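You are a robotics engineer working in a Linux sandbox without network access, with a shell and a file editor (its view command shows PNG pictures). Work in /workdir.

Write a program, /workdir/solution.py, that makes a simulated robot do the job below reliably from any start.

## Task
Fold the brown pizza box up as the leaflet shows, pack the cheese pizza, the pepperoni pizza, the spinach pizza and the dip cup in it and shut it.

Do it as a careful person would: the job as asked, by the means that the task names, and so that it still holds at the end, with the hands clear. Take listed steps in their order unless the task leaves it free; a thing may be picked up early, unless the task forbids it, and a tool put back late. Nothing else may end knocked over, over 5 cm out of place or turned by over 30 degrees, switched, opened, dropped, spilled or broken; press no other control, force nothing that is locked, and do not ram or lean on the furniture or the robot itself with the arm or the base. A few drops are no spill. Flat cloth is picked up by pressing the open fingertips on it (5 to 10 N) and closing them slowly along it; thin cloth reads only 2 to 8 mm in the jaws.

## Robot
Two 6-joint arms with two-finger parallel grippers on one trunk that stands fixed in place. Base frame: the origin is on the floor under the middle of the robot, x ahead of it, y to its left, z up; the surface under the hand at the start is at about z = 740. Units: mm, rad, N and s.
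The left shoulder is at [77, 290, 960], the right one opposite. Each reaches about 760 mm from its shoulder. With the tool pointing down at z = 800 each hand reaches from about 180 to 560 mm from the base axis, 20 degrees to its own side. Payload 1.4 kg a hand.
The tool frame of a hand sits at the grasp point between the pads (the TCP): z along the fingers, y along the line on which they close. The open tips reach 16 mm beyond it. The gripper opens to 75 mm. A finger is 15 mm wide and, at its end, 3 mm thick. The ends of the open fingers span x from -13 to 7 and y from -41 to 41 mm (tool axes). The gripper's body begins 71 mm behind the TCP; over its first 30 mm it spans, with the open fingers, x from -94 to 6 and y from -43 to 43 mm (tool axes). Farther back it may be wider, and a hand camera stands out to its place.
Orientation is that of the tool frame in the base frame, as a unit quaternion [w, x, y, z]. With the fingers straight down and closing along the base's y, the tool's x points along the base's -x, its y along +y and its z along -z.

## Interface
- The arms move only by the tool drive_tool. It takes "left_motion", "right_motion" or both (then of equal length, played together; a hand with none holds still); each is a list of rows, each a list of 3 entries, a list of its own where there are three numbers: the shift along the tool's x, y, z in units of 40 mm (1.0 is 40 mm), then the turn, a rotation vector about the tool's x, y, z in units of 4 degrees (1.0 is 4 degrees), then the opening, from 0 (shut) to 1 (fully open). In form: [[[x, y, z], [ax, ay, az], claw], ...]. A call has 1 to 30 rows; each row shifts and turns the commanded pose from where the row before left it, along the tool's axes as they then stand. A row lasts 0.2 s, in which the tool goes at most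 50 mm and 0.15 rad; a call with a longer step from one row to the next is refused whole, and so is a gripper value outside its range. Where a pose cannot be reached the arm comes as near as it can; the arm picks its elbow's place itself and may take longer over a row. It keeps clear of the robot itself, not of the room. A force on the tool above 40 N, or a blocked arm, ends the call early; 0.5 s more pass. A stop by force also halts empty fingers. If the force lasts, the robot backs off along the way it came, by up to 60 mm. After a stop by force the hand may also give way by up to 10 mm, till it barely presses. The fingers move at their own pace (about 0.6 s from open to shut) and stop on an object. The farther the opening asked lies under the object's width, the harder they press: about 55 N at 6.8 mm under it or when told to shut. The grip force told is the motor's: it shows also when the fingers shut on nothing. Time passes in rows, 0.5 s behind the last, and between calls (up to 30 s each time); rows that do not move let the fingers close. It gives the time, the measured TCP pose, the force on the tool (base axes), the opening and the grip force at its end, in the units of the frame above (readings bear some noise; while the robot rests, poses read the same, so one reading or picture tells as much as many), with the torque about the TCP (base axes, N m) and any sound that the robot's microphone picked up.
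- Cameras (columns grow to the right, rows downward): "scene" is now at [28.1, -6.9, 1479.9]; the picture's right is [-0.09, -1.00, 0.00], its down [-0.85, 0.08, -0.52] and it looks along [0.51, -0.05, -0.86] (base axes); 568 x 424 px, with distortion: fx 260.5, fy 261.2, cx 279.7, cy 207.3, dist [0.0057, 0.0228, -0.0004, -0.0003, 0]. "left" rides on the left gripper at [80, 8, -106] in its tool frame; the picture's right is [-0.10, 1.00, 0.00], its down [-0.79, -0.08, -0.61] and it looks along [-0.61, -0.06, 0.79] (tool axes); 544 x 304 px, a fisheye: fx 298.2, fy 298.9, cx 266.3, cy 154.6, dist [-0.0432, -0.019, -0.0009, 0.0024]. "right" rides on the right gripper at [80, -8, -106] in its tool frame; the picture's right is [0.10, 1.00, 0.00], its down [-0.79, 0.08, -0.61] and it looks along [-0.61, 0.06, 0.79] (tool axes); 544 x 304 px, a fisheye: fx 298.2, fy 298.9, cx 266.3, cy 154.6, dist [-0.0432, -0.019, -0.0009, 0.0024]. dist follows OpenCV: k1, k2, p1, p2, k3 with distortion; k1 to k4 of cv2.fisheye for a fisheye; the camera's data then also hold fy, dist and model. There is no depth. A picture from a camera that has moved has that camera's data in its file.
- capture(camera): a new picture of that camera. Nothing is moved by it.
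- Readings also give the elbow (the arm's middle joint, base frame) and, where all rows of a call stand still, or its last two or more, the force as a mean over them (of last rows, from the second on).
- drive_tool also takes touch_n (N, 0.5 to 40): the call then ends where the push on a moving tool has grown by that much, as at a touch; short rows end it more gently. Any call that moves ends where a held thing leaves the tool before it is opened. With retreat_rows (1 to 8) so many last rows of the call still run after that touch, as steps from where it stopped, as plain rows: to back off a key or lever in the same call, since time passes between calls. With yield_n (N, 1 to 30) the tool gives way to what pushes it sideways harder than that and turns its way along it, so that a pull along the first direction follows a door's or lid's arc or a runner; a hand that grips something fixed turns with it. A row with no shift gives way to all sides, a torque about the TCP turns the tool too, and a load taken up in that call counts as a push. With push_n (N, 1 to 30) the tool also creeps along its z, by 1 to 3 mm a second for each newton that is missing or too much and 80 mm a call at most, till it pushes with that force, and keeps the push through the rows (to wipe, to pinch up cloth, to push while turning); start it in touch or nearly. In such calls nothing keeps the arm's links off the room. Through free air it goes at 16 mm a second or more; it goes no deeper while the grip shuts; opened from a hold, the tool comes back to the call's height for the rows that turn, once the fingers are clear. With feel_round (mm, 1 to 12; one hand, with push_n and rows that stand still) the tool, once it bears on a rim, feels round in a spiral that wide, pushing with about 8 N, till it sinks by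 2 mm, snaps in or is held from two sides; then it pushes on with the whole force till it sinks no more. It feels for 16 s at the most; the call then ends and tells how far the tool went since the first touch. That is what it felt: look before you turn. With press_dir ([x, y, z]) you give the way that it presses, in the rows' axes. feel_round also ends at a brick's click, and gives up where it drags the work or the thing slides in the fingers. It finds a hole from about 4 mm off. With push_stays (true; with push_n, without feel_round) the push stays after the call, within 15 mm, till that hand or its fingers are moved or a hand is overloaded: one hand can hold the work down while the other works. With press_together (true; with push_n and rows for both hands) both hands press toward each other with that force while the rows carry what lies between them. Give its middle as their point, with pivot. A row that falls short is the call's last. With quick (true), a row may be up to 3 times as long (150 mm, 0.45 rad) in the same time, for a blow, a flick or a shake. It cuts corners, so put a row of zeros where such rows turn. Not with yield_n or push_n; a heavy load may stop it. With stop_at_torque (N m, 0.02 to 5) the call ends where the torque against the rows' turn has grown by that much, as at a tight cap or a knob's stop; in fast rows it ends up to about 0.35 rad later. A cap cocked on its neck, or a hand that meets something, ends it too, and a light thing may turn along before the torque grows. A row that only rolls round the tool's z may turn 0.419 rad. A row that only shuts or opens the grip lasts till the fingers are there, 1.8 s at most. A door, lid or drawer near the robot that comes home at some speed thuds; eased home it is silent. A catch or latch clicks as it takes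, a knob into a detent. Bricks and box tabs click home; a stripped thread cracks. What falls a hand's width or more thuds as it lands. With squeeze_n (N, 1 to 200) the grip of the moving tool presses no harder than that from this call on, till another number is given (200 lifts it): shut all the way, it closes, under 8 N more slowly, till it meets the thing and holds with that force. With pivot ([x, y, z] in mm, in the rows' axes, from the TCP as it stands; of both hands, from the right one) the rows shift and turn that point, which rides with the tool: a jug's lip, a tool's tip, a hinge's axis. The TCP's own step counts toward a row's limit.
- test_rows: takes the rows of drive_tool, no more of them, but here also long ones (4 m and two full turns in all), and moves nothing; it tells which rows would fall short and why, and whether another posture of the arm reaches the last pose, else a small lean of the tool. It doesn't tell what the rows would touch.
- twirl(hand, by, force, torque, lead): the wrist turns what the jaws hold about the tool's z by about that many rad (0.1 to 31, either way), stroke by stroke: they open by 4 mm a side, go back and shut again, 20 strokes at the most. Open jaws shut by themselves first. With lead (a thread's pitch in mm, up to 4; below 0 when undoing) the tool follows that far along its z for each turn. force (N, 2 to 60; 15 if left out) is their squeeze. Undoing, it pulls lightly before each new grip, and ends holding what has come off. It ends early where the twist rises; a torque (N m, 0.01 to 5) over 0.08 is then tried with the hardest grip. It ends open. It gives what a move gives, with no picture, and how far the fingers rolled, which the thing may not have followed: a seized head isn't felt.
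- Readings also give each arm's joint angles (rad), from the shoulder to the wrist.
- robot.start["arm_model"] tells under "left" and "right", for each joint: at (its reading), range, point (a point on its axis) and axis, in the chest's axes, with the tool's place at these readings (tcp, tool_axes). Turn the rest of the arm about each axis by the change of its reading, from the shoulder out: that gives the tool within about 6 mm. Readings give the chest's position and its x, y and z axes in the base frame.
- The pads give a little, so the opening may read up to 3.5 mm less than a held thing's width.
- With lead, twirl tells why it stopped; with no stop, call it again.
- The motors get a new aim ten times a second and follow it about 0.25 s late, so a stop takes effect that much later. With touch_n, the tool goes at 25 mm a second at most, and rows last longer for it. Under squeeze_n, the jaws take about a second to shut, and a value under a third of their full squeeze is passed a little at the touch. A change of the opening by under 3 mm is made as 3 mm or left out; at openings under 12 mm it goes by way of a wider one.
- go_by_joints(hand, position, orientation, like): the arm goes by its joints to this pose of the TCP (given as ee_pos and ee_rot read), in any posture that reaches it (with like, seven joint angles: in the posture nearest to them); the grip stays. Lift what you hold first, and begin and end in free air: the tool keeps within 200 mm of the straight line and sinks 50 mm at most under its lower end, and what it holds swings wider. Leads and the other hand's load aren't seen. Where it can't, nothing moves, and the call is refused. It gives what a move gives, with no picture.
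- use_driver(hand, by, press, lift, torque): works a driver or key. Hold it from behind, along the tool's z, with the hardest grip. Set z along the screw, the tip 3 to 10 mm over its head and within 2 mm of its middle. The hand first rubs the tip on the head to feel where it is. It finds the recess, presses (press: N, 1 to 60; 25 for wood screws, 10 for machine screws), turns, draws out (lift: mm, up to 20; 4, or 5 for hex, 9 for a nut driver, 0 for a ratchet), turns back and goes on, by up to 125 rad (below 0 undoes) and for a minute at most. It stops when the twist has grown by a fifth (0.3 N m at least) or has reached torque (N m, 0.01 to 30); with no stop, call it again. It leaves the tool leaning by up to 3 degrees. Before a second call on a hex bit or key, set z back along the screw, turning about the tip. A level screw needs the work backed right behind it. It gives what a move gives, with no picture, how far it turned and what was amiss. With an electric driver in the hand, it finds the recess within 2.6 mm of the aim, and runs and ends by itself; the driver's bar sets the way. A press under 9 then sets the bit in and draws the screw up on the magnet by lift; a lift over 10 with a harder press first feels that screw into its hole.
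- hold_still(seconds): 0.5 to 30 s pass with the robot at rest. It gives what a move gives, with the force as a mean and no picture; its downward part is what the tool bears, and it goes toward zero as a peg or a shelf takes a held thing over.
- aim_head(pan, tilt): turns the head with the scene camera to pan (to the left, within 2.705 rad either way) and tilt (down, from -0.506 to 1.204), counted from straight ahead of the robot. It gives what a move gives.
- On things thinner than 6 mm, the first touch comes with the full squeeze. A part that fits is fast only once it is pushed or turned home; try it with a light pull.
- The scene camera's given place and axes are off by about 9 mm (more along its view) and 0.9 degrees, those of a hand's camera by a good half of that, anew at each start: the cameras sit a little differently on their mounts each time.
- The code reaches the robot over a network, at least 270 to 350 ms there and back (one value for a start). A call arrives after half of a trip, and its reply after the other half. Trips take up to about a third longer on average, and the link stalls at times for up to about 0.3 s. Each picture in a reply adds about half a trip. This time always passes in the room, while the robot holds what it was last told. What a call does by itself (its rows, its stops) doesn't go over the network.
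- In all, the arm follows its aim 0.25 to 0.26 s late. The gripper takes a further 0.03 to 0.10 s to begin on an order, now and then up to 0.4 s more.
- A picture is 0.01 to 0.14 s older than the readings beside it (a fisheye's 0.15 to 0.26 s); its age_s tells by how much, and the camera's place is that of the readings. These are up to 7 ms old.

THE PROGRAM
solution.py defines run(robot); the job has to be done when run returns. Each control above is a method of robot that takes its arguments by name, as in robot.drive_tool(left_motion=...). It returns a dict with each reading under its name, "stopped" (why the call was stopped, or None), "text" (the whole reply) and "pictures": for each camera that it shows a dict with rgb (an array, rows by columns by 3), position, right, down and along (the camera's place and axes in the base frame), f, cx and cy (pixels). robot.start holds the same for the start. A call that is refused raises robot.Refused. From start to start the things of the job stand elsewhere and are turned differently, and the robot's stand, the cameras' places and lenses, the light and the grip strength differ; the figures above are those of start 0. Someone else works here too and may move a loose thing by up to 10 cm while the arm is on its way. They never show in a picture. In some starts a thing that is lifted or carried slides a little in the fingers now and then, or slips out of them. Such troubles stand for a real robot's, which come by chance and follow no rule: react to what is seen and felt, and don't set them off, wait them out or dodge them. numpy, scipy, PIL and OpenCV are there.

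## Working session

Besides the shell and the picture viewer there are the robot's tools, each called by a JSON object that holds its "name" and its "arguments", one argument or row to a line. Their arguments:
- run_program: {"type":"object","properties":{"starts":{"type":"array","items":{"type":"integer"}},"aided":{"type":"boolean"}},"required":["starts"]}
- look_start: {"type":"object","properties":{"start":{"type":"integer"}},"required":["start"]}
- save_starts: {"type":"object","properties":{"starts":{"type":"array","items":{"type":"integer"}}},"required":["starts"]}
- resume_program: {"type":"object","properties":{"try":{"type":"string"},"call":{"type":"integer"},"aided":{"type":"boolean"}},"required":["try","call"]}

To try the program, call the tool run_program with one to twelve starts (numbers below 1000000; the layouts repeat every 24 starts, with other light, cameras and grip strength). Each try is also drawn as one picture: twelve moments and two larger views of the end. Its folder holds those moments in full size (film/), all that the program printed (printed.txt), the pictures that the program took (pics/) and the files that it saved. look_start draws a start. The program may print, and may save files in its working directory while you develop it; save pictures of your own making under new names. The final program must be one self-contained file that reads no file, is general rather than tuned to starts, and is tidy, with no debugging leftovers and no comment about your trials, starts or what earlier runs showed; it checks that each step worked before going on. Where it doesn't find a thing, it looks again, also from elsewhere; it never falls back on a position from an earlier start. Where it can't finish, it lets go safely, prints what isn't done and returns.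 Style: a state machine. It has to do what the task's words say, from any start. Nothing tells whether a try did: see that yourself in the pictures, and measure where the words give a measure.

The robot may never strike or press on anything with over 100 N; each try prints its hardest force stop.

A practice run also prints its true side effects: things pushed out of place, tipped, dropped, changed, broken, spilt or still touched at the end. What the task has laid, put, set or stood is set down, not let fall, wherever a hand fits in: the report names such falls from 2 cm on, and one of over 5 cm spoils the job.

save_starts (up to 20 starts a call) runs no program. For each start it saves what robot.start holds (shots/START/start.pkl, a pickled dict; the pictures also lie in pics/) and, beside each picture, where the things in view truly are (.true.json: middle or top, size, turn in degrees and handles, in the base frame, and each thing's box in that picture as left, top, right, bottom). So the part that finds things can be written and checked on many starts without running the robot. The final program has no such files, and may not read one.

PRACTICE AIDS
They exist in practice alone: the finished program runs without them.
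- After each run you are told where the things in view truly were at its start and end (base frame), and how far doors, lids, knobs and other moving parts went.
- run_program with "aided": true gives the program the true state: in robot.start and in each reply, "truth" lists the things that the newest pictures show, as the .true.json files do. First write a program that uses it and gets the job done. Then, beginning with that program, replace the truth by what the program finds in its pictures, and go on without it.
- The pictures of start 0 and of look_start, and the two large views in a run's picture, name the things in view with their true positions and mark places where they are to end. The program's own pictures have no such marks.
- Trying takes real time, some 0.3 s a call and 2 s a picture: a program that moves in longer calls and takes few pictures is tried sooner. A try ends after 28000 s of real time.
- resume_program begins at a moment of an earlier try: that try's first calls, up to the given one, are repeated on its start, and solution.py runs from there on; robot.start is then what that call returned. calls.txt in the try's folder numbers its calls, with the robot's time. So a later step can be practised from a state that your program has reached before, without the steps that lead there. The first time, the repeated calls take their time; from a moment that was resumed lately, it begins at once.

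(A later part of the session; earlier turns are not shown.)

{"name": "run_program", "arguments": {
  "starts": [1,3,4,7,10,13,15,16,17,18,19,21],
  "aided": true
}}

```text
start 1: the program ran to its end; ended at 2081 s after 684 calls; force stops 0; side effects: none; picture: runs/090_start1/film.png
truly, at the start (base frame, mm): brown pizza box middle [479.0, -20.0, 741.0], turned 19.0 degrees; cheese pizza middle [494.0, 480.0, 760.0], turned 90.0 degrees; brown pizza box inside top [479.0, -18.0, 743.0], turned 19.0 degrees; pepperoni pizza middle [490.0, -421.0, 760.0], turned 26.0 degrees; spinach pizza middle [394.0, 481.0, 760.0], turned 170.0 degrees; dip cup middle [513.0, -324.0, 762.0], turned -14.0 degrees; brown pizza box left lid wing middle [303.0, 173.0, 741.0], turned to 0.0 degrees (shut 90.0, open 0.0); brown pizza box lid middle [404.0, 204.0, 741.0], turned to 0.0 degrees (shut 90.0, open 0.0); brown pizza box left side middle [370.0, -57.0, 741.0], turned to 0.0 degrees (shut 90.0, open 0.0); brown pizza box left front ear middle [409.0, -173.0, 741.0], turned to -0.0 degrees (shut 90.0, open 0.0); brown pizza box left back ear middle [332.0, 57.0, 741.0], turned to 0.0 degrees (shut 90.0, open 0.0); brown pizza box back wall middle [441.0, 95.0, 741.0], turned to -0.0 degrees (shut 90.0, open 0.0); brown pizza box lid flap middle [369.0, 309.0, 741.0], turned to 0.0 degrees (shut 90.0, open 0.0); brown pizza box right lid wing middle [504.0, 241.0, 741.0], turned to 0.0 degrees (shut 90.0, open 0.0); brown pizza box front wall middle [518.0, -134.0, 741.0], turned to -0.0 degrees (shut 90.0, open 0.0); brown pizza box right back ear middle [551.0, 131.0, 741.0], turned to 0.0 degrees (shut 90.0, open 0.0)
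truly, at the end (base frame, mm): brown pizza box middle [391.0, -98.0, 741.0], turned 0.0 degrees; serving board middle [444.0, 480.0, 746.0], turned 90.0 degrees; serving board middle [501.0, -373.0, 746.0], turned -14.0 degrees; brown pizza box wall top middle [392.0, -192.0, 790.0], turned to 85.9 degrees (shut 90.0, open 0.0); brown pizza box front wall middle [392.0, -195.0, 766.0], turned to 89.4 degrees (shut 90.0, open 0.0); brown pizza box inner wall middle [392.0, -188.0, 766.0], turned to 93.2 degrees (shut 90.0, open 0.0); brown pizza box lid flap middle [392.0, -184.0, 768.0], turned to 86.5 degrees (shut 90.0, open 0.0)
truly, parts that move: brown pizza box left lid wing turns from 90 (shut) to 0 (open) degrees: 0 at the start, 0 to 171.8 on the way, 102.6 at the end; brown pizza box lid turns from 90 (shut) to 0 (open) degrees: 0 at the start, -0.7 to 93.2 on the way, 93.2 at the end; brown pizza box left side turns from 90 (shut) to 0 (open) degrees: 0 at the start, 0 to 155.6 on the way, 89.3 at the end; brown pizza box left front ear turns from 90 (shut) to 0 (open) degrees: -0 at the start, -62.1 to 146.8 on the way, 89.6 at the end; brown pizza box left back ear turns from 90 (shut) to 0 (open) degrees: 0 at the start, -62 to 149.8 on the way, 89.4 at the end; brown pizza box back wall turns from 90 (shut) to 0 (open) degrees: -0 at the start, -2.1 to 90.5 on the way, 87.5 at the end; brown pizza box lid flap turns from 90 (shut) to 0 (open) degrees: 0 at the start, 0 to 103.6 on the way, 86.5 at the end; brown pizza box right lid wing turns from 90 (shut) to 0 (open) degrees: 0 at the start, 0 to 172 on the way, 103 at the end
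[6 calibrate] [47 shift] [68 shift] [89 shift] [111 side] got 95/95 -42/-40 -40/-40
[147 side] got 94/93 -37/-34 -35/-34
[179 ear] got 92/87 92/92
[209 ear] got 86/84 91/91
[238 front] got 52/52 56/57 3/2
[274 tuck] #289 heard: click, click
got 89/90 80/80 95/99
[304 ear] got 88/86
[332 ear] got 89/87
[360 wing] got 85/84
[400 wing] got 104/104
[430 shift] [450 wing] got 105/103
[482 flap] got 62/60
[517 pack] [543 pack] [564 pack] [586 pack] [607 lid] got 43/41 4/6
[644 shut] got 88/88 91/93 90/86
[684 finish] The box is folded, packed and shut.
[684 None]

start 3: the program ran to its end; ended at 2312 s after 728 calls; force stops 0; side effects: none; picture: runs/090_start3/film.png
truly, at the start (base frame, mm): brown pizza box middle [499.0, 74.0, 741.0], turned 4.0 degrees; cheese pizza middle [417.0, 507.0, 760.0], turned -29.0 degrees; brown pizza box inside top [498.0, 75.0, 743.0], turned 4.0 degrees; pepperoni pizza middle [495.0, -275.0, 760.0], turned 155.0 degrees; spinach pizza middle [466.0, 595.0, 760.0], turned 51.0 degrees; dip cup middle [405.0, -317.0, 762.0], turned 115.0 degrees; brown pizza box left back ear middle [375.0, 186.0, 741.0], turned to 0.0 degrees (shut 90.0, open 0.0); brown pizza box left lid wing middle [376.0, 305.0, 741.0], turned to 0.0 degrees (shut 90.0, open 0.0); brown pizza box back wall middle [490.0, 194.0, 741.0], turned to -0.0 degrees (shut 90.0, open 0.0); brown pizza box left side middle [383.0, 66.0, 741.0], turned to 0.0 degrees (shut 90.0, open 0.0); brown pizza box lid middle [482.0, 309.0, 741.0], turned to 0.0 degrees (shut 90.0, open 0.0); serving board middle [450.0, -296.0, 746.0], turned 115.0 degrees; brown pizza box lid flap middle [475.0, 420.0, 741.0], turned to 0.0 degrees (shut 90.0, open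 0.0); brown pizza box right lid wing middle [588.0, 320.0, 741.0], turned to 0.0 degrees (shut 90.0, open 0.0); brown pizza box right back ear middle [605.0, 202.0, 741.0], turned to 0.0 degrees (shut 90.0, open 0.0); brown pizza box left front ear middle [392.0, -57.0, 741.0], turned to -0.0 degrees (shut 90.0, open 0.0)
truly, at the end (base frame, mm): brown pizza box middle [395.0, -80.0, 741.0], turned 0.0 degrees; cheese pizza middle [352.0, -35.0, 751.0], turned -92.0 degrees; brown pizza box inside top [395.0, -79.0, 743.0], turned 0.0 degrees; pepperoni pizza middle [353.0, -114.0, 751.0], turned -166.0 degrees; spinach pizza middle [431.0, -37.0, 751.0], turned -52.0 degrees; dip cup middle [436.0, -114.0, 753.0], turned -113.0 degrees; serving board middle [441.0, 551.0, 746.0], turned -29.0 degrees; serving board middle [450.0, -296.0, 746.0], turned 115.0 degrees; brown pizza box lid flap middle [396.0, 193.0, 906.0], turned to 59.4 degrees (shut 90.0, open 0.0); brown pizza box wall top middle [395.0, -174.0, 790.0], turned to 86.2 degrees (shut 90.0, open 0.0); brown pizza box front wall middle [395.0, -177.0, 766.0], turned to 89.4 degrees (shut 90.0, open 0.0); brown pizza box inner wall middle [395.0, -170.0, 766.0], turned to 92.9 degrees (shut 90.0, open 0.0)
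truly, parts that move: brown pizza box left back ear turns from 90 (shut) to 0 (open) degrees: 0 at the start, -70.7 to 153.8 on the way, 88.6 at the end; brown pizza box left lid wing turns from 90 (shut) to 0 (open) degrees: 0 at the start, 0 to 172 on the way, 103.3 at the end; brown pizza box back wall turns from 90 (shut) to 0 (open) degrees: -0 at the start, -0.6 to 90.1 on the way, 39.3 at the end; brown pizza box left side turns from 90 (shut) to 0 (open) degrees: 0 at the start, 0 to 158.3 on the way, 89 at the end; brown pizza box lid turns from 90 (shut) to 0 (open) degrees: 0 at the start, -1.7 to 14.3 on the way, -0.4 at the end; brown pizza box lid flap turns from 90 (shut) to 0 (open) degrees: 0 at the start, 0 to 102 on the way, 59.4 at the end; brown pizza box right lid wing turns from 90 (shut) to 0 (open) degrees: 0 at the start, 0 to 172 on the way, 103.4 at the end; brown pizza box right back ear turns from 90 (shut) to 0 (open) degrees: 0 at the start, -70 to 153.3 on the way, 90.9 at the end
[6 calibrate] [47 shift] [68 side] got 95/94 -41/-39 -37/-39
[108 side] got 94/95 -42/-40 -35/-40
[138 ear] got 89/87 93/92
[168 ear] got 91/86 95/92
[197 front] got 54/52 57/58 4/2
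[232 tuck] #247 heard: click, click
got 91/89 83/86 93/93
[264 ear] got 93/91
[292 ear] got 90/89
[323 wing] got 72/70
[366 shift] [385 wing] got 106/104
[415 wing] got 105/103
[448 flap] got 58/60
[486 pack] [508 pack] [529 pack] [551 pack] [572 lid] got 37/39 3/0
[606 lid] got 37/39 3/0
[634 lid] got 36/39 3/0
[662 lid] got 36/39 3/0
[692 lid] got 37/39 1/0
[722 give_up] Not finished: the box is not shut
[728 None]

start 4: the program ran to its end; ended at 2080 s after 673 calls; force stops 0; side effects: none; picture: runs/090_start4/film.png
truly, at the start (base frame, mm): brown pizza box middle [466.0, -72.0, 741.0], turned 5.0 degrees; cheese pizza middle [469.0, 381.0, 760.0], turned -53.0 degrees; brown pizza box inside top [466.0, -70.0, 743.0], turned 5.0 degrees; pepperoni pizza middle [594.0, -483.0, 760.0], turned 113.0 degrees; spinach pizza middle [548.0, 441.0, 760.0], turned 27.0 degrees; dip cup middle [498.0, -454.0, 762.0], turned 73.0 degrees; brown pizza box left front ear middle [362.0, -204.0, 741.0], turned to -0.0 degrees (shut 90.0, open 0.0); brown pizza box left side middle [351.0, -82.0, 741.0], turned to 0.0 degrees (shut 90.0, open 0.0); brown pizza box front wall middle [477.0, -192.0, 741.0], turned to -0.0 degrees (shut 90.0, open 0.0); brown pizza box wall top middle [479.0, -219.0, 741.0], turned to -0.0 degrees (shut 90.0, open 0.0); brown pizza box inner wall middle [482.0, -246.0, 741.0], turned to 0.0 degrees (shut 90.0, open 0.0); brown pizza box left back ear middle [340.0, 37.0, 741.0], turned to 0.0 degrees (shut 90.0, open 0.0); brown pizza box right front ear middle [592.0, -183.0, 741.0], turned to -0.0 degrees (shut 90.0, open 0.0); brown pizza box back wall middle [454.0, 49.0, 741.0], turned to -0.0 degrees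 (shut 90.0, open 0.0); brown pizza box right side middle [581.0, -61.0, 741.0], turned to 0.0 degrees (shut 90.0, open 0.0); brown pizza box lid flap middle [433.0, 274.0, 741.0], turned to 0.0 degrees (shut 90.0, open 0.0)
truly, at the end (base frame, mm): brown pizza box middle [409.0, -98.0, 741.0], turned 3.0 degrees; cheese pizza middle [364.0, -58.0, 751.0], turned -100.0 degrees; spinach pizza middle [448.0, -53.0, 751.0], turned -60.0 degrees; dip cup middle [370.0, -135.0, 753.0], turned 134.0 degrees; serving board middle [508.0, 411.0, 746.0], turned -53.0 degrees; serving board middle [546.0, -468.0, 746.0], turned 73.0 degrees; brown pizza box wall top middle [414.0, -191.0, 790.0], turned to 83.3 degrees (shut 90.0, open 0.0); brown pizza box front wall middle [414.0, -195.0, 766.0], turned to 89.4 degrees (shut 90.0, open 0.0); brown pizza box lid flap middle [413.0, -183.0, 781.0], turned to 89.3 degrees (shut 90.0, open 0.0); brown pizza box inner wall middle [414.0, -187.0, 767.0], turned to 95.8 degrees (shut 90.0, open 0.0)
truly, parts that move: brown pizza box left front ear turns from 90 (shut) to 0 (open) degrees: -0 at the start, -62.3 to 149.2 on the way, 89.6 at the end; brown pizza box left side turns from 90 (shut) to 0 (open) degrees: 0 at the start, 0 to 155.7 on the way, 88.9 at the end; brown pizza box front wall turns from 90 (shut) to 0 (open) degrees: -0 at the start, -0.6 to 90.6 on the way, 89.4 at the end; brown pizza box wall top turns from 90 (shut) to 0 (open) degrees: -0 at the start, -0 to 98.2 on the way, 83.3 at the end; brown pizza box inner wall turns from 90 (shut) to 0 (open) degrees: 0 at the start, 0 to 110.9 on the way, 95.8 at the end; brown pizza box left back ear turns from 90 (shut) to 0 (open) degrees: 0 at the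 start, -62.2 to 152.2 on the way, 89.3 at the end; brown pizza box right front ear turns from 90 (shut) to 0 (open) degrees: -0 at the start, -68.3 to 150.1 on the way, 89.6 at the end; brown pizza box back wall turns from 90 (shut) to 0 (open) degrees: -0 at the start, -2.2 to 90.6 on the way, 87.1 at the end
[6 calibrate] [48 shift] [69 side] got 94/94 -40/-38 -39/-38
[108 side] got 92/93 -34/-34 -33/-34
[141 ear] got 92/89 92/92
[172 ear] got 89/86 94/92
[201 front] got 50/51 58/43 1/18
[236 tuck] #250 heard: click, click
got 91/90 76/79 95/100
[265 ear] got 79/77
[294 ear] got 89/88
[322 ear] got 89/87
[351 wing] got 85/84
[390 wing] got 85/84
[420 wing] make_fold: the finger has slipped off the card
got 97/96
[446 wing] got 102/101
[478 flap] got 61/60
[512 pack] [534 pack] [556 pack] [578 pack] [598 lid] got 39/40 2/0
[633 shut] got 90/87 87/89 87/89
[673 finish] The box is folded, packed and shut.
[673 None]

start 7: the program ran to its end; ended at 1977 s after 662 calls; force stops 0; side effects: none; picture: runs/090_start7/film.png
truly, at the start (base frame, mm): brown pizza box middle [450.0, 131.0, 741.0], turned 35.0 degrees; cheese pizza middle [500.0, 495.0, 760.0], turned 63.0 degrees; brown pizza box inside top [449.0, 132.0, 743.0], turned 35.0 degrees; pepperoni pizza middle [542.0, -323.0, 760.0], turned -34.0 degrees; spinach pizza middle [411.0, 540.0, 760.0], turned 143.0 degrees; dip cup middle [638.0, -296.0, 762.0], turned -74.0 degrees; brown pizza box back wall middle [381.0, 230.0, 741.0], turned to -0.0 degrees (shut 90.0, open 0.0); brown pizza box lid middle [315.0, 325.0, 741.0], turned to -0.0 degrees (shut 90.0, open 0.0); brown pizza box left back ear middle [287.0, 164.0, 741.0], turned to 0.0 degrees (shut 90.0, open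 0.0); brown pizza box left lid wing middle [227.0, 268.0, 741.0], turned to 0.0 degrees (shut 90.0, open 0.0); brown pizza box left side middle [355.0, 65.0, 741.0], turned to 0.0 degrees (shut 90.0, open 0.0); brown pizza box right back ear middle [476.0, 295.0, 741.0], turned to 0.0 degrees (shut 90.0, open 0.0); brown pizza box right lid wing middle [401.0, 388.0, 741.0], turned to 0.0 degrees (shut 90.0, open 0.0); brown pizza box left front ear middle [425.0, -36.0, 741.0], turned to -0.0 degrees (shut 90.0, open 0.0); brown pizza box lid flap middle [252.0, 416.0, 741.0], turned to 0.0 degrees (shut 90.0, open 0.0); brown pizza box right side middle [545.0, 197.0, 741.0], turned to 0.0 degrees (shut 90.0, open 0.0)
truly, at the end (base frame, mm): brown pizza box middle [394.0, -81.0, 741.0], turned 0.0 degrees; cheese pizza middle [352.0, -41.0, 751.0], turned 49.0 degrees; brown pizza box inside top [394.0, -79.0, 743.0], turned 0.0 degrees; pepperoni pizza middle [357.0, -115.0, 751.0], turned 16.0 degrees; spinach pizza middle [431.0, -40.0, 751.0], turned -26.0 degrees; dip cup middle [438.0, -122.0, 753.0], turned -92.0 degrees; serving board middle [456.0, 517.0, 746.0], turned 63.0 degrees; brown pizza box wall top middle [394.0, -175.0, 790.0], turned to 88.6 degrees (shut 90.0, open 0.0); serving board middle [590.0, -310.0, 746.0], turned -74.0 degrees; brown pizza box front wall middle [394.0, -178.0, 766.0], turned to 89.4 degrees (shut 90.0, open 0.0); brown pizza box inner wall middle [394.0, -171.0, 766.0], turned to 90.6 degrees (shut 90.0, open 0.0); brown pizza box lid flap middle [394.0, -166.0, 767.0], turned to 86.3 degrees (shut 90.0, open 0.0)
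truly, parts that move: brown pizza box back wall turns from 90 (shut) to 0 (open) degrees: -0 at the start, -2.2 to 90.5 on the way, 87.5 at the end; brown pizza box lid turns from 90 (shut) to 0 (open) degrees: -0 at the start, -0 to 93.3 on the way, 93.3 at the end; brown pizza box left back ear turns from 90 (shut) to 0 (open) degrees: 0 at the start, -63.7 to 150.7 on the way, 89.4 at the end; brown pizza box left lid wing turns from 90 (shut) to 0 (open) degrees: 0 at the start, 0 to 172 on the way, 102.9 at the end; brown pizza box left side turns from 90 (shut) to 0 (open) degrees: 0 at the start, 0 to 156.1 on the way, 89.3 at the end; brown pizza box right back ear turns from 90 (shut) to 0 (open) degrees: 0 at the start, -53.4 to 135.7 on the way, 89.4 at the end; brown pizza box right lid wing turns from 90 (shut) to 0 (open) degrees: 0 at the start, 0 to 172 on the way, 103 at the end; brown pizza box left front ear turns from 90 (shut) to 0 (open) degrees: -0 at the start, -63.8 to 148.5 on the way, 89.6 at the end
[6 calibrate] [47 shift] [66 shift] [86 side] got 90/91 -27/-27 -26/-27
[126 side] got 94/93 -37/-35 -32/-35
[159 ear] got 90/87 91/91
[189 ear] got 85/85 92/92
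[220 front] got 55/52 53/55 2/2
[257 tuck] #273 heard: click, click
got 87/89 87/87 95/92
[290 ear] got 82/81
[319 shift] [338 shift] [357 ear] got 92/90
[385 wing] got 104/104
[421 shift] [439 wing] got 104/103
[471 flap] got 63/64
[503 pack] [525 pack] [546 pack] [568 pack] [588 lid] got 46/42 13/18
[622 shut] got 95/88 82/93 60/86
[662 finish] The box is folded, packed and shut.
[662 None]

start 10: the program ran to its end; ended at 2455 s after 767 calls; force stops 0; side effects: none; picture: runs/090_start10/film.png
truly, at the start (base frame, mm): brown pizza box middle [379.0, -66.0, 741.0], turned 11.0 degrees; cheese pizza middle [440.0, 418.0, 760.0], turned 7.0 degrees; brown pizza box inside top [379.0, -64.0, 743.0], turned 11.0 degrees; pepperoni pizza middle [405.0, -429.0, 760.0], turned -26.0 degrees; spinach pizza middle [429.0, 517.0, 760.0], turned 87.0 degrees; dip cup middle [496.0, -388.0, 762.0], turned -66.0 degrees; brown pizza box front wall middle [402.0, -184.0, 741.0], turned to -0.0 degrees (shut 90.0, open 0.0); brown pizza box left front ear middle [289.0, -208.0, 741.0], turned to -0.0 degrees (shut 90.0, open 0.0); brown pizza box wall top middle [408.0, -211.0, 741.0], turned to -0.0 degrees (shut 90.0, open 0.0); brown pizza box inner wall middle [413.0, -237.0, 741.0], turned to 0.0 degrees (shut 90.0, open 0.0); serving board middle [435.0, 467.0, 746.0], turned 7.0 degrees; brown pizza box left side middle [265.0, -88.0, 741.0], turned to 0.0 degrees (shut 90.0, open 0.0); brown pizza box right front ear middle [516.0, -163.0, 741.0], turned to -0.0 degrees (shut 90.0, open 0.0); brown pizza box right side middle [492.0, -43.0, 741.0], turned to 0.0 degrees (shut 90.0, open 0.0); brown pizza box lid flap middle [312.0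, 275.0, 741.0], turned to 0.0 degrees (shut 90.0, open 0.0); serving board middle [450.0, -408.0, 746.0], turned -66.0 degrees
truly, at the end (base frame, mm): brown pizza box middle [391.0, -89.0, 741.0], turned 1.0 degrees; cheese pizza middle [350.0, -47.0, 751.0], turned -49.0 degrees; brown pizza box inside top [391.0, -87.0, 743.0], turned 1.0 degrees; pepperoni pizza middle [352.0, -123.0, 751.0], turned 35.0 degrees; spinach pizza middle [429.0, -46.0, 751.0], turned -79.0 degrees; dip cup middle [431.0, -123.0, 753.0], turned 74.0 degrees; serving board middle [435.0, 467.0, 746.0], turned 7.0 degrees; serving board middle [450.0, -408.0, 746.0], turned -66.0 degrees; brown pizza box lid flap middle [388.0, 184.0, 905.0], turned to 64.7 degrees (shut 90.0, open 0.0); brown pizza box wall top middle [392.0, -182.0, 790.0], turned to 79.6 degrees (shut 90.0, open 0.0); brown pizza box front wall middle [392.0, -186.0, 766.0], turned to 89.5 degrees (shut 90.0, open 0.0); brown pizza box inner wall middle [392.0, -178.0, 767.0], turned to 99.4 degrees (shut 90.0, open 0.0)
truly, parts that move: brown pizza box front wall turns from 90 (shut) to 0 (open) degrees: -0 at the start, -0.7 to 90.6 on the way, 89.5 at the end; brown pizza box left front ear turns from 90 (shut) to 0 (open) degrees: -0 at the start, -62 to 146.5 on the way, 89.6 at the end; brown pizza box wall top turns from 90 (shut) to 0 (open) degrees: -0 at the start, -0 to 98.2 on the way, 79.6 at the end; brown pizza box inner wall turns from 90 (shut) to 0 (open) degrees: 0 at the start, 0 to 110.2 on the way, 99.4 at the end; brown pizza box left side turns from 90 (shut) to 0 (open) degrees: 0 at the start, 0 to 155.6 on the way, 88.7 at the end; brown pizza box right front ear turns from 90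 (shut) to 0 (open) degrees: -0 at the start, -70.5 to 147.8 on the way, 89.6 at the end; brown pizza box right side turns from 90 (shut) to 0 (open) degrees: 0 at the start, 0 to 158.3 on the way, 88.7 at the end; brown pizza box lid flap turns from 90 (shut) to 0 (open) degrees: 0 at the start, 0 to 110.3 on the way, 64.7 at the end
[6 calibrate] [48 shift] [69 side] got 94/95 -41/-40 -39/-40
[110 side] got 94/93 -34/-34 -34/-34
[148 ear] got 97/93 93/92
[180 ear] got 89/86 92/92
[210 front] got 53/52 61/48 3/15
[245 tuck] #262 heard: click, click
got 90/90 72/79 95/100
[275 ear] got 90/87
[303 ear] got 90/88
[333 wing] got 103/104
[372 wing] make_fold: the finger has slipped off the card
got 2/0
[405 wing] make_fold: the finger has slipped off the card
got 8/8
[438 shift] [459 wing] got 95/93
[495 flap] got 64/65
[526 pack] [548 pack] [569 pack] [591 pack] [612 lid] got 37/39 2/0
[646 lid] got 36/39 3/0
[674 lid] got 36/39 3/0
[703 lid] got 35/39 4/0
[731 lid] got 36/39 4/0
[761 give_up] Not finished: the box is not shut
[767 None]

start 13: the program ran to its end; ended at 2280 s after 717 calls; force stops 0; side effects: none; picture: runs/090_start13/film.png
truly, at the start (base frame, mm): brown pizza box middle [415.0, -120.0, 741.0], turned 16.0 degrees; cheese pizza middle [473.0, 366.0, 760.0], turned 41.0 degrees; brown pizza box inside top [414.0, -118.0, 743.0], turned 16.0 degrees; pepperoni pizza middle [462.0, -565.0, 760.0], turned 25.0 degrees; spinach pizza middle [407.0, 441.0, 760.0], turned 121.0 degrees; dip cup middle [488.0, -468.0, 762.0], turned -15.0 degrees; brown pizza box left front ear middle [337.0, -270.0, 741.0], turned to -0.0 degrees (shut 90.0, open 0.0); brown pizza box left side middle [304.0, -152.0, 741.0], turned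 to 0.0 degrees (shut 90.0, open 0.0); brown pizza box front wall middle [448.0, -236.0, 741.0], turned to -0.0 degrees (shut 90.0, open 0.0); brown pizza box wall top middle [455.0, -263.0, 741.0], turned to -0.0 degrees (shut 90.0, open 0.0); serving board middle [440.0, 404.0, 746.0], turned 41.0 degrees; brown pizza box inner wall middle [463.0, -288.0, 741.0], turned to 0.0 degrees (shut 90.0, open 0.0); brown pizza box left back ear middle [271.0, -36.0, 741.0], turned to 0.0 degrees (shut 90.0, open 0.0); brown pizza box lid flap middle [319.0, 214.0, 741.0], turned to 0.0 degrees (shut 90.0, open 0.0); brown pizza box back wall middle [381.0, -4.0, 741.0], turned to -0.0 degrees (shut 90.0, open 0.0); brown pizza box right front ear middle [559.0, -206.0, 741.0], turned to -0.0 degrees (shut 90.0, open 0.0)
truly, at the end (base frame, mm): brown pizza box middle [398.0, -110.0, 741.0], turned -1.0 degrees; cheese pizza middle [355.0, -64.0, 751.0], turned -2.0 degrees; brown pizza box inside top [398.0, -109.0, 743.0], turned -1.0 degrees; pepperoni pizza middle [356.0, -144.0, 751.0], turned 85.0 degrees; spinach pizza middle [437.0, -65.0, 751.0], turned 100.0 degrees; dip cup middle [434.0, -145.0, 753.0], turned 134.0 degrees; serving board middle [475.0, -517.0, 746.0], turned -15.0 degrees; serving board middle [440.0, 404.0, 746.0], turned 41.0 degrees; brown pizza box wall top middle [396.0, -204.0, 790.0], turned to 89.2 degrees (shut 90.0, open 0.0); brown pizza box lid flap middle [403.0, 165.0, 904.0], turned to 60.2 degrees (shut 90.0, open 0.0); brown pizza box front wall middle [396.0, -207.0, 766.0], turned to 89.4 degrees (shut 90.0, open 0.0); brown pizza box inner wall middle [396.0, -200.0, 766.0], turned to 89.9 degrees (shut 90.0, open 0.0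)
truly, parts that move: brown pizza box left front ear turns from 90 (shut) to 0 (open) degrees: -0 at the start, -52.2 to 147 on the way, 89.6 at the end; brown pizza box left side turns from 90 (shut) to 0 (open) degrees: 0 at the start, 0 to 152.7 on the way, 89.2 at the end; brown pizza box front wall turns from 90 (shut) to 0 (open) degrees: -0 at the start, -3.8 to 90.6 on the way, 89.4 at the end; brown pizza box wall top turns from 90 (shut) to 0 (open) degrees: -0 at the start, -0 to 98.2 on the way, 89.2 at the end; brown pizza box inner wall turns from 90 (shut) to 0 (open) degrees: 0 at the start, 0 to 110.1 on the way, 89.9 at the end; brown pizza box left back ear turns from 90 (shut) to 0 (open) degrees: 0 at the start, -52.1 to 147.7 on the way, 88.3 at the end; brown pizza box lid flap turns from 90 (shut) to 0 (open) degrees: 0 at the start, 0 to 103.4 on the way, 60.2 at the end; brown pizza box back wall turns from 90 (shut) to 0 (open) degrees: -0 at the start, -1.7 to 88.1 on the way, 38.5 at the end
[6 calibrate] [47 shift] [66 side] got 95/94 -40/-38 -38/-38
[105 side] got 92/91 -29/-29 -30/-29
[141 ear] got 89/88 93/92
[171 ear] got 88/87 93/92
[201 front] got 51/52 59/47 5/15
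[236 tuck] #250 heard: click, click
got 89/89 74/89 95/90
[267 ear] got 87/85
[294 ear] got 89/88
[324 wing] got 104/104
[365 wing] make_fold: the finger has slipped off the card
got 3/0
[392 wing] got 103/102
[431 flap] got 63/60
[467 pack] [489 pack] [511 pack] [533 pack] [554 lid] got 35/38 4/0
[590 lid] got 37/39 1/0
[621 lid] got 36/38 3/0
[651 lid] got 35/38 3/-1
[681 lid] got 35/38 4/0
[711 give_up] Not finished: the box is not shut
[717 None]

start 15: the program ran to its end; ended at 2062 s after 660 calls; force stops 0; side effects: none; picture: runs/090_start15/film.png
truly, at the start (base frame, mm): brown pizza box middle [383.0, -132.0, 741.0], turned 19.0 degrees; cheese pizza middle [348.0, 320.0, 760.0], turned -67.0 degrees; brown pizza box inside top [382.0, -131.0, 743.0], turned 19.0 degrees; pepperoni pizza middle [419.0, -471.0, 760.0], turned -163.0 degrees; spinach pizza middle [440.0, 360.0, 760.0], turned 13.0 degrees; dip cup middle [380.0, -564.0, 762.0], turned 157.0 degrees; brown pizza box left front ear middle [314.0, -286.0, 741.0], turned to -0.0 degrees (shut 90.0, open 0.0); brown pizza box left side middle [274.0, -171.0, 741.0], turned to 0.0 degrees (shut 90.0, open 0.0); serving board middle [394.0, 340.0, 746.0], turned -67.0 degrees; brown pizza box front wall middle [423.0, -246.0, 741.0], turned to -0.0 degrees (shut 90.0, open 0.0); brown pizza box wall top middle [432.0, -272.0, 741.0], turned to -0.0 degrees (shut 90.0, open 0.0); brown pizza box inner wall middle [441.0, -297.0, 741.0], turned to 0.0 degrees (shut 90.0, open 0.0); brown pizza box lid flap middle [268.0, 195.0, 741.0], turned to 0.0 degrees (shut 90.0, open 0.0); brown pizza box left back ear middle [234.0, -57.0, 741.0], turned to 0.0 degrees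 (shut 90.0, open 0.0); brown pizza box right front ear middle [532.0, -209.0, 741.0], turned to -0.0 degrees (shut 90.0, open 0.0); brown pizza box back wall middle [343.0, -18.0, 741.0], turned to -0.0 degrees (shut 90.0, open 0.0)
truly, at the end (base frame, mm): brown pizza box middle [409.0, -149.0, 741.0], turned 0.0 degrees; cheese pizza middle [367.0, -105.0, 751.0], turned -95.0 degrees; pepperoni pizza middle [365.0, -185.0, 751.0], turned -103.0 degrees; spinach pizza middle [453.0, -108.0, 751.0], turned -40.0 degrees; serving board middle [399.0, -518.0, 746.0], turned 157.0 degrees; serving board middle [394.0, 340.0, 746.0], turned -67.0 degrees; brown pizza box wall top middle [409.0, -242.0, 790.0], turned to 89.0 degrees (shut 90.0, open 0.0); brown pizza box front wall middle [409.0, -245.0, 766.0], turned to 89.4 degrees (shut 90.0, open 0.0); brown pizza box inner wall middle [409.0, -238.0, 766.0], turned to 90.1 degrees (shut 90.0, open 0.0); brown pizza box lid flap middle [409.0, -234.0, 764.0], turned to 85.5 degrees (shut 90.0, open 0.0); brown pizza box left side middle [318.0, -149.0, 766.0], turned to 89.5 degrees (shut 90.0, open 0.0)
truly, parts that move: brown pizza box left front ear turns from 90 (shut) to 0 (open) degrees: -0 at the start, -55.7 to 151.2 on the way, 89.6 at the end; brown pizza box left side turns from 90 (shut) to 0 (open) degrees: 0 at the start, 0 to 153.7 on the way, 89.5 at the end; brown pizza box front wall turns from 90 (shut) to 0 (open) degrees: -0 at the start, -0 to 90.6 on the way, 89.4 at the end; brown pizza box wall top turns from 90 (shut) to 0 (open) degrees: -0 at the start, -0 to 98.7 on the way, 89 at the end; brown pizza box inner wall turns from 90 (shut) to 0 (open) degrees: 0 at the start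, 0 to 111.6 on the way, 90.1 at the end; brown pizza box lid flap turns from 90 (shut) to 0 (open) degrees: 0 at the start, 0 to 110.7 on the way, 85.5 at the end; brown pizza box left back ear turns from 90 (shut) to 0 (open) degrees: 0 at the start, -55.6 to 145.9 on the way, 89.4 at the end; brown pizza box right front ear turns from 90 (shut) to 0 (open) degrees: -0 at the start, -72.1 to 147.5 on the way, 89.6 at the end
[6 calibrate] [47 shift] [69 side] got 95/95 -39/-41 -42/-41
[110 side] make_fold: the finger has slipped off the card
got 39/39 0/0 3/0
[147 side] got 91/92 -29/-30 -30/-30
[179 ear] got 93/92 91/92
[210 ear] got 88/88 92/92
[238 front] got 49/51 58/42 0/17
[273 tuck] #286 heard: click, click
got 91/89 82/89 87/90
[303 ear] got 89/88
[330 ear] got 87/86
[360 wing] got 105/104
[399 wing] got 57/57
[434 wing] got 105/104
[469 flap] got 65/65
[502 pack] [524 pack] [545 pack] [567 pack] [588 lid] got 38/39 7/5
[623 shut] got 87/88 94/94 112/86
[660 finish] The box is folded, packed and shut.
[660 None]

start 16: the program ran to its end; ended at 2185 s after 689 calls; force stops 1, the hardest at 48 N; side effects: none; picture: runs/090_start16/film.png
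truly, at the start (base frame, mm): brown pizza box middle [499.0, -128.0, 741.0], turned -18.0 degrees; cheese pizza middle [525.0, 417.0, 760.0], turned 48.0 degrees; brown pizza box inside top [500.0, -127.0, 743.0], turned -18.0 degrees; pepperoni pizza middle [681.0, -421.0, 760.0], turned 112.0 degrees; spinach pizza middle [450.0, 483.0, 760.0], turned 128.0 degrees; dip cup middle [586.0, -391.0, 762.0], turned 72.0 degrees; serving board middle [487.0, 450.0, 746.0], turned 48.0 degrees; brown pizza box inner wall middle [444.0, -294.0, 741.0], turned to 0.0 degrees (shut 90.0, open 0.0); brown pizza box left front ear middle [351.0, -208.0, 741.0], turned to -0.0 degrees (shut 90.0, open 0.0); brown pizza box wall top middle [452.0, -269.0, 741.0], turned to -0.0 degrees (shut 90.0, open 0.0); brown pizza box front wall middle [461.0, -243.0, 741.0], turned to -0.0 degrees (shut 90.0, open 0.0)
truly, at the end (base frame, mm): brown pizza box middle [440.0, -81.0, 741.0], turned -1.0 degrees; cheese pizza middle [396.0, -35.0, 751.0], turned 3.0 degrees; brown pizza box inside top [440.0, -79.0, 743.0], turned -1.0 degrees; pepperoni pizza middle [475.0, -122.0, 751.0], turned -171.0 degrees; spinach pizza middle [481.0, -37.0, 751.0], turned 106.0 degrees; dip cup middle [393.0, -122.0, 753.0], turned 124.0 degrees; serving board middle [487.0, 450.0, 746.0], turned 48.0 degrees; brown pizza box lid flap middle [445.0, 197.0, 900.0], turned to 62.8 degrees (shut 90.0, open 0.0); serving board middle [634.0, -406.0, 746.0], turned 72.0 degrees; brown pizza box wall top middle [438.0, -175.0, 790.0], turned to 79.6 degrees (shut 90.0, open 0.0); brown pizza box front wall middle [438.0, -178.0, 766.0], turned to 89.5 degrees (shut 90.0, open 0.0); brown pizza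 box inner wall middle [438.0, -171.0, 767.0], turned to 99.4 degrees (shut 90.0, open 0.0)
truly, parts that move: brown pizza box inner wall turns from 90 (shut) to 0 (open) degrees: 0 at the start, 0 to 111.5 on the way, 99.4 at the end; brown pizza box left front ear turns from 90 (shut) to 0 (open) degrees: -0 at the start, -41.4 to 147.4 on the way, 89.6 at the end; brown pizza box wall top turns from 90 (shut) to 0 (open) degrees: -0 at the start, -0 to 97.9 on the way, 79.6 at the end; brown pizza box front wall turns from 90 (shut) to 0 (open) degrees: -0 at the start, -0 to 90.6 on the way, 89.5 at the end; brown pizza box right front ear turns from 90 (shut) to 0 (open) degrees: -0 at the start, -56.5 to 149.7 on the way, 89.6 at the end; brown pizza box lid flap turns from 90 (shut) to 0 (open) degrees: 0 at the start, 0 to 107.4 on the way, 62.8 at the end; brown pizza box lid turns from 90 (shut) to 0 (open) degrees: 0 at the start, -1.5 to 14.6 on the way, -0.3 at the end; brown pizza box left lid wing turns from 90 (shut) to 0 (open) degrees: 0 at the start, 0 to 172 on the way, 103.1 at the end
[6 calibrate] [47 shift] shift: a move ended early: stopped in row 3 (left hand): the force on the tool passed its limit at 48 N (the readings are from after the stop); the commanded pose is now the measured one
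[68 side] got 91/92 -28/-30 -28/-30
[105 side] got 87/89 -23/-21 -21/-21
[137 ear] got 91/89 92/92
[168 ear] got 86/84 89/90
[199 front] got 55/52 54/56 3/2
[236 tuck] #256 heard: click, click
got 90/90 74/79 95/100
[269 ear] got 88/87
[296 ear] got 92/90
[325 wing] got 104/104
[362 wing] got 104/103
[396 flap] got 64/63
[432 shift] [450 pack] [472 pack] [494 pack] [516 pack] [536 lid] got 37/37 0/0
[570 lid] got 37/37 1/0
[598 lid] got 37/37 1/0
[626 lid] got 36/37 2/0
[654 lid] got 36/37 2/0
[682 give_up] Not finished: the box is not shut
[689 None]

start 17: the program ran to its end; ended at 2758 s after 942 calls; force stops 1, the hardest at 40 N; side effects: none; picture: runs/090_start17/film.png
truly, at the start (base frame, mm): brown pizza box middle [476.0, -64.0, 741.0], turned -14.0 degrees; cheese pizza middle [675.0, 439.0, 760.0], turned -103.0 degrees; brown pizza box inside top [476.0, -62.0, 743.0], turned -14.0 degrees; pepperoni pizza middle [669.0, -486.0, 760.0], turned 94.0 degrees; spinach pizza middle [773.0, 417.0, 760.0], turned -23.0 degrees; dip cup middle [588.0, -428.0, 762.0], turned 54.0 degrees; brown pizza box inner wall middle [433.0, -234.0, 741.0], turned to 0.0 degrees (shut 90.0, open 0.0); brown pizza box left lid wing middle [431.0, 194.0, 741.0], turned to 0.0 degrees (shut 90.0, open 0.0); brown pizza box wall top middle [440.0, -208.0, 741.0], turned to -0.0 degrees (shut 90.0, open 0.0); brown pizza box left front ear middle [334.0, -155.0, 741.0], turned to -0.0 degrees (shut 90.0, open 0.0); brown pizza box lid flap middle [560.0, 273.0, 741.0], turned to 0.0 degrees (shut 90.0, open 0.0); brown pizza box front wall middle [446.0, -181.0, 741.0], turned to -0.0 degrees (shut 90.0, open 0.0)
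truly, at the end (base frame, mm): brown pizza box middle [423.0, -82.0, 741.0], turned -3.0 degrees; cheese pizza middle [463.0, -47.0, 751.0], turned 162.0 degrees; brown pizza box inside top [423.0, -80.0, 743.0], turned -3.0 degrees; pepperoni pizza middle [467.0, -113.0, 751.0], turned 177.0 degrees; spinach pizza middle [379.0, -46.0, 751.0], turned -137.0 degrees; dip cup middle [378.0, -120.0, 753.0], turned 52.0 degrees; brown pizza box lid flap middle [435.0, 189.0, 908.0], turned to 59.7 degrees (shut 90.0, open 0.0); serving board middle [628.0, -457.0, 746.0], turned 54.0 degrees; brown pizza box wall top middle [419.0, -175.0, 790.0], turned to 79.6 degrees (shut 90.0, open 0.0); brown pizza box front wall middle [418.0, -179.0, 766.0], turned to 89.5 degrees (shut 90.0, open 0.0); brown pizza box inner wall middle [419.0, -172.0, 767.0], turned to 99.4 degrees (shut 90.0, open 0.0)
truly, parts that move: brown pizza box inner wall turns from 90 (shut) to 0 (open) degrees: 0 at the start, 0 to 110.6 on the way, 99.4 at the end; brown pizza box left lid wing turns from 90 (shut) to 0 (open) degrees: 0 at the start, -0.2 to 168.2 on the way, 100.9 at the end; brown pizza box wall top turns from 90 (shut) to 0 (open) degrees: -0 at the start, -0 to 98.5 on the way, 79.6 at the end; brown pizza box left front ear turns from 90 (shut) to 0 (open) degrees: -0 at the start, -58.3 to 148 on the way, 89.6 at the end; brown pizza box lid flap turns from 90 (shut) to 0 (open) degrees: 0 at the start, 0 to 102.5 on the way, 59.7 at the end; brown pizza box front wall turns from 90 (shut) to 0 (open) degrees: -0 at the start, -0.1 to 90.6 on the way, 89.5 at the end; brown pizza box lid turns from 90 (shut) to 0 (open) degrees: 0 at the start, -1.7 to 14.5 on the way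, -0.3 at the end; brown pizza box right lid wing turns from 90 (shut) to 0 (open) degrees: 0 at the start, 0 to 172 on the way, 103.3 at the end
[6 calibrate] [48 shift] [70 side] got 90/90 -24/-25 -25/-25
[111 side] got 91/92 -31/-32 -32/-32
[141 ear] got 92/89 91/91
[171 ear] got 88/86 92/92
[201 front] got 52/52 59/57 2/2
[236 tuck] #256 heard: click, click
got 90/90 74/79 95/100
[268 ear] got 86/85
[297 ear] got 90/88
[326 wing] make_fold: a move ended early: stopped in row 18 (right hand): the force on the tool passed its limit at 40 N (the readings are from after the stop); the commanded pose is now the measured one
got 1/0
[356 wing] make_fold: a move ended early: stopped in row 7 (left hand): the arm was blocked (hand on something outside); the commanded pose is now the measured one
got 2/1
[384 wing] make_fold: the finger has slipped off the card
got 1/0
[421 wing] make_fold: a move ended early: stopped in row 4 (left hand): the arm was blocked (hand on something outside); the commanded pose is now the measured one
got 2/1
[458 wing] got 103/103
[501 wing] got 101/101
[533 flap] got 59/60
[571 shift] [591 pack] [613 pack] [635 pack] [635 pull_board] [650 pack] [650 pull_board] [663 shift] [686 pack] [727 pack] [747 put_board_back] [760 put_board_back] [775 lid] got 35/39 4/0
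[811 lid] got 37/40 1/-1
[843 lid] got 39/40 0/0
[875 lid] got 38/40 1/0
[905 lid] got 38/40 1/0
[936 give_up] Not finished: the box is not shut
[942 None]

start 18: the program ran to its end; ended at 2212 s after 750 calls; force stops 0; side effects: none; picture: runs/090_start18/film.png
truly, at the start (base frame, mm): brown pizza box middle [430.0, -139.0, 741.0], turned 22.0 degrees; cheese pizza middle [414.0, 321.0, 760.0], turned 88.0 degrees; brown pizza box inside top [429.0, -137.0, 743.0], turned 22.0 degrees; pepperoni pizza middle [406.0, -433.0, 760.0], turned -71.0 degrees; spinach pizza middle [314.0, 324.0, 760.0], turned 168.0 degrees; dip cup middle [500.0, -469.0, 762.0], turned -111.0 degrees; serving board middle [364.0, 323.0, 746.0], turned 88.0 degrees; brown pizza box left side middle [322.0, -182.0, 741.0], turned to 0.0 degrees (shut 90.0, open 0.0); brown pizza box left front ear middle [369.0, -295.0, 741.0], turned to -0.0 degrees (shut 90.0, open 0.0); brown pizza box front wall middle [475.0, -250.0, 741.0], turned to -0.0 degrees (shut 90.0, open 0.0); brown pizza box wall top middle [485.0, -276.0, 741.0], turned to -0.0 degrees (shut 90.0, open 0.0); brown pizza box left back ear middle [277.0, -71.0, 741.0], turned to 0.0 degrees (shut 90.0, open 0.0); brown pizza box inner wall middle [496.0, -301.0, 741.0], turned to 0.0 degrees (shut 90.0, open 0.0); brown pizza box lid flap middle [298.0, 183.0, 741.0], turned to 0.0 degrees (shut 90.0, open 0.0); brown pizza box back wall middle [384.0, -27.0, 741.0], turned to -0.0 degrees (shut 90.0, open 0.0); serving board middle [453.0, -451.0, 746.0], turned -111.0 degrees
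truly, at the end (base frame, mm): brown pizza box middle [402.0, -136.0, 741.0], turned -2.0 degrees; cheese pizza middle [363.0, -87.0, 751.0], turned 46.0 degrees; brown pizza box inside top [402.0, -134.0, 743.0], turned -2.0 degrees; pepperoni pizza middle [358.0, -170.0, 751.0], turned -16.0 degrees; spinach pizza middle [441.0, -94.0, 751.0], turned 131.0 degrees; dip cup middle [446.0, -172.0, 753.0], turned -72.0 degrees; serving board middle [453.0, -451.0, 746.0], turned -111.0 degrees; serving board middle [364.0, 323.0, 746.0], turned 88.0 degrees; brown pizza box wall top middle [398.0, -229.0, 790.0], turned to 79.5 degrees (shut 90.0, open 0.0); brown pizza box front wall middle [398.0, -232.0, 766.0], turned to 89.5 degrees (shut 90.0, open 0.0); brown pizza box inner wall middle [399.0, -225.0, 767.0], turned to 99.5 degrees (shut 90.0, open 0.0); brown pizza box lid flap middle [399.0, -221.0, 773.0], turned to 87.8 degrees (shut 90.0, open 0.0)
truly, parts that move: brown pizza box left side turns from 90 (shut) to 0 (open) degrees: 0 at the start, 0 to 150.6 on the way, 89.1 at the end; brown pizza box left front ear turns from 90 (shut) to 0 (open) degrees: -0 at the start, -44.5 to 147.3 on the way, 89.6 at the end; brown pizza box front wall turns from 90 (shut) to 0 (open) degrees: -0 at the start, -0 to 90.6 on the way, 89.5 at the end; brown pizza box wall top turns from 90 (shut) to 0 (open) degrees: -0 at the start, -0 to 98.5 on the way, 79.5 at the end; brown pizza box left back ear turns from 90 (shut) to 0 (open) degrees: 0 at the start, -44.5 to 149.1 on the way, 89.4 at the end; brown pizza box inner wall turns from 90 (shut) to 0 (open) degrees: 0 at the start, 0 to 110.4 on the way, 99.5 at the end; brown pizza box lid flap turns from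 90 (shut) to 0 (open) degrees: 0 at the start, 0 to 112.8 on the way, 87.8 at the end; brown pizza box back wall turns from 90 (shut) to 0 (open) degrees: -0 at the start, -0.1 to 90.6 on the way, 87.3 at the end
[6 calibrate] [47 shift] [66 shift] [86 shift] [104 side] got 95/94 -40/-39 -40/-39
[143 side] got 90/90 -24/-23 -25/-23
[179 ear] got 88/87 92/92
[212 ear] got 87/86 90/90
[240 shift] [259 front] got 51/52 61/57 2/2
[295 tuck] #309 heard: click, click
got 90/90 93/79 95/100
[325 ear] got 86/85
[352 ear] got 91/89
[380 wing] got 105/104
[419 wing] make_fold: the finger has slipped off the card
got 37/32
[452 wing] got 105/104
[486 flap] got 70/66
[521 pack] pack: the cheese pizza is not found
[531 pack] pack: the cheese pizza is not found
[541 pack] pack: the cheese pizza is not found
[587 pack] [609 pack] [630 pack] [652 pack] [672 lid] got 34/40 9/0
[708 shut] got 95/87 83/92 62/88
[750 finish] The box is folded, packed and shut.
[750 None]

start 19: the program ran to its end; ended at 2375 s after 783 calls; force stops 0; side effects: none; picture: runs/090_start19/film.png
truly, at the start (base frame, mm): brown pizza box middle [525.0, -142.0, 741.0], turned 18.0 degrees; cheese pizza middle [516.0, 361.0, 760.0], turned 122.0 degrees; brown pizza box inside top [525.0, -140.0, 743.0], turned 18.0 degrees; pepperoni pizza middle [553.0, -434.0, 760.0], turned 178.0 degrees; spinach pizza middle [431.0, 308.0, 760.0], turned -158.0 degrees; dip cup middle [486.0, -508.0, 762.0], turned 138.0 degrees; brown pizza box left lid wing middle [350.0, 52.0, 741.0], turned to 0.0 degrees (shut 90.0, open 0.0); brown pizza box left side middle [415.0, -178.0, 741.0], turned to 0.0 degrees (shut 90.0, open 0.0); brown pizza box lid middle [451.0, 82.0, 741.0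], turned to 0.0 degrees (shut 90.0, open 0.0); brown pizza box lid flap middle [416.0, 188.0, 741.0], turned to 0.0 degrees (shut 90.0, open 0.0); brown pizza box left back ear middle [378.0, -64.0, 741.0], turned to 0.0 degrees (shut 90.0, open 0.0); brown pizza box left front ear middle [454.0, -294.0, 741.0], turned to -0.0 degrees (shut 90.0, open 0.0); brown pizza box back wall middle [487.0, -27.0, 741.0], turned to -0.0 degrees (shut 90.0, open 0.0); brown pizza box right lid wing middle [550.0, 119.0, 741.0], turned to 0.0 degrees (shut 90.0, open 0.0); brown pizza box front wall middle [563.0, -257.0, 741.0], turned to -0.0 degrees (shut 90.0, open 0.0); brown pizza box wall top middle [572.0, -283.0, 741.0], turned to -0.0 degrees (shut 90.0, open 0.0)
truly, at the end (base frame, mm): brown pizza box middle [435.0, -150.0, 741.0], turned 0.0 degrees; cheese pizza middle [392.0, -110.0, 751.0], turned 78.0 degrees; brown pizza box inside top [435.0, -148.0, 743.0], turned 0.0 degrees; pepperoni pizza middle [392.0, -193.0, 751.0], turned -121.0 degrees; spinach pizza middle [476.0, -112.0, 751.0], turned 128.0 degrees; dip cup middle [477.0, -193.0, 753.0], turned 120.0 degrees; serving board middle [519.0, -471.0, 746.0], turned 138.0 degrees; serving board middle [473.0, 334.0, 746.0], turned 122.0 degrees; brown pizza box wall top middle [435.0, -244.0, 789.0], turned to 94.5 degrees (shut 90.0, open 0.0); brown pizza box front wall middle [435.0, -247.0, 766.0], turned to 89.4 degrees (shut 90.0, open 0.0); brown pizza box inner wall middle [435.0, -240.0, 765.0], turned to 84.6 degrees (shut 90.0, open 0.0); brown pizza box lid flap middle [435.0, -235.0, 765.0], turned to 85.8 degrees (shut 90.0, open 0.0); brown pizza box left side middle [344.0, -150.0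, 766.0], turned to 89.8 degrees (shut 90.0, open 0.0)
truly, parts that move: brown pizza box left lid wing turns from 90 (shut) to 0 (open) degrees: 0 at the start, -1.8 to 172 on the way, 102.9 at the end; brown pizza box left side turns from 90 (shut) to 0 (open) degrees: 0 at the start, 0 to 158 on the way, 89.8 at the end; brown pizza box lid turns from 90 (shut) to 0 (open) degrees: 0 at the start, -0.1 to 93.9 on the way, 93.9 at the end; brown pizza box lid flap turns from 90 (shut) to 0 (open) degrees: 0 at the start, 0 to 107.4 on the way, 85.8 at the end; brown pizza box left back ear turns from 90 (shut) to 0 (open) degrees: 0 at the start, -69.5 to 147.7 on the way, 89.4 at the end; brown pizza box left front ear turns from 90 (shut) to 0 (open) degrees: -0 at the start, -69.6 to 151.9 on the way, 89.6 at the end; brown pizza box back wall turns from 90 (shut) to 0 (open) degrees: -0 at the start, -1.4 to 90.5 on the way, 87.5 at the end; brown pizza box right lid wing turns from 90 (shut) to 0 (open) degrees: 0 at the start, 0 to 172 on the way, 102.9 at the end
[6 calibrate] [47 shift] [67 shift] [86 shift] [105 side] [105 make_room] [105 shift] [123 side] [123 make_room] [123 shift] [144 side] make_fold: the finger has slipped off the card
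got 1/0 1/0 0/0
[182 side] got 94/94 -39/-37 -38/-38
[222 side] got 94/94 -39/-39 -40/-39
[256 ear] got 96/92 94/92
[286 ear] got 97/92 93/92
[314 front] got 52/52 61/46 0/16
[351 tuck] got 90/90 75/79 95/100
[381 seat] #385 heard: click, click
[391 ear] got 84/84
[418 ear] got 88/87
[445 ear] got 88/88
[473 wing] got 103/104
[512 wing] got 87/88
[543 wing] got 106/104
[571 flap] got 64/63
[603 shift] [621 pack] [643 pack] [664 pack] [686 pack] [706 lid] got 40/41 9/7
[741 shut] got 87/88 93/94 100/86
[783 finish] The box is folded, packed and shut.
[783 None]

start 21: the program ran to its end; ended at 2273 s after 730 calls; force stops 0; side effects: none; picture: runs/090_start21/film.png
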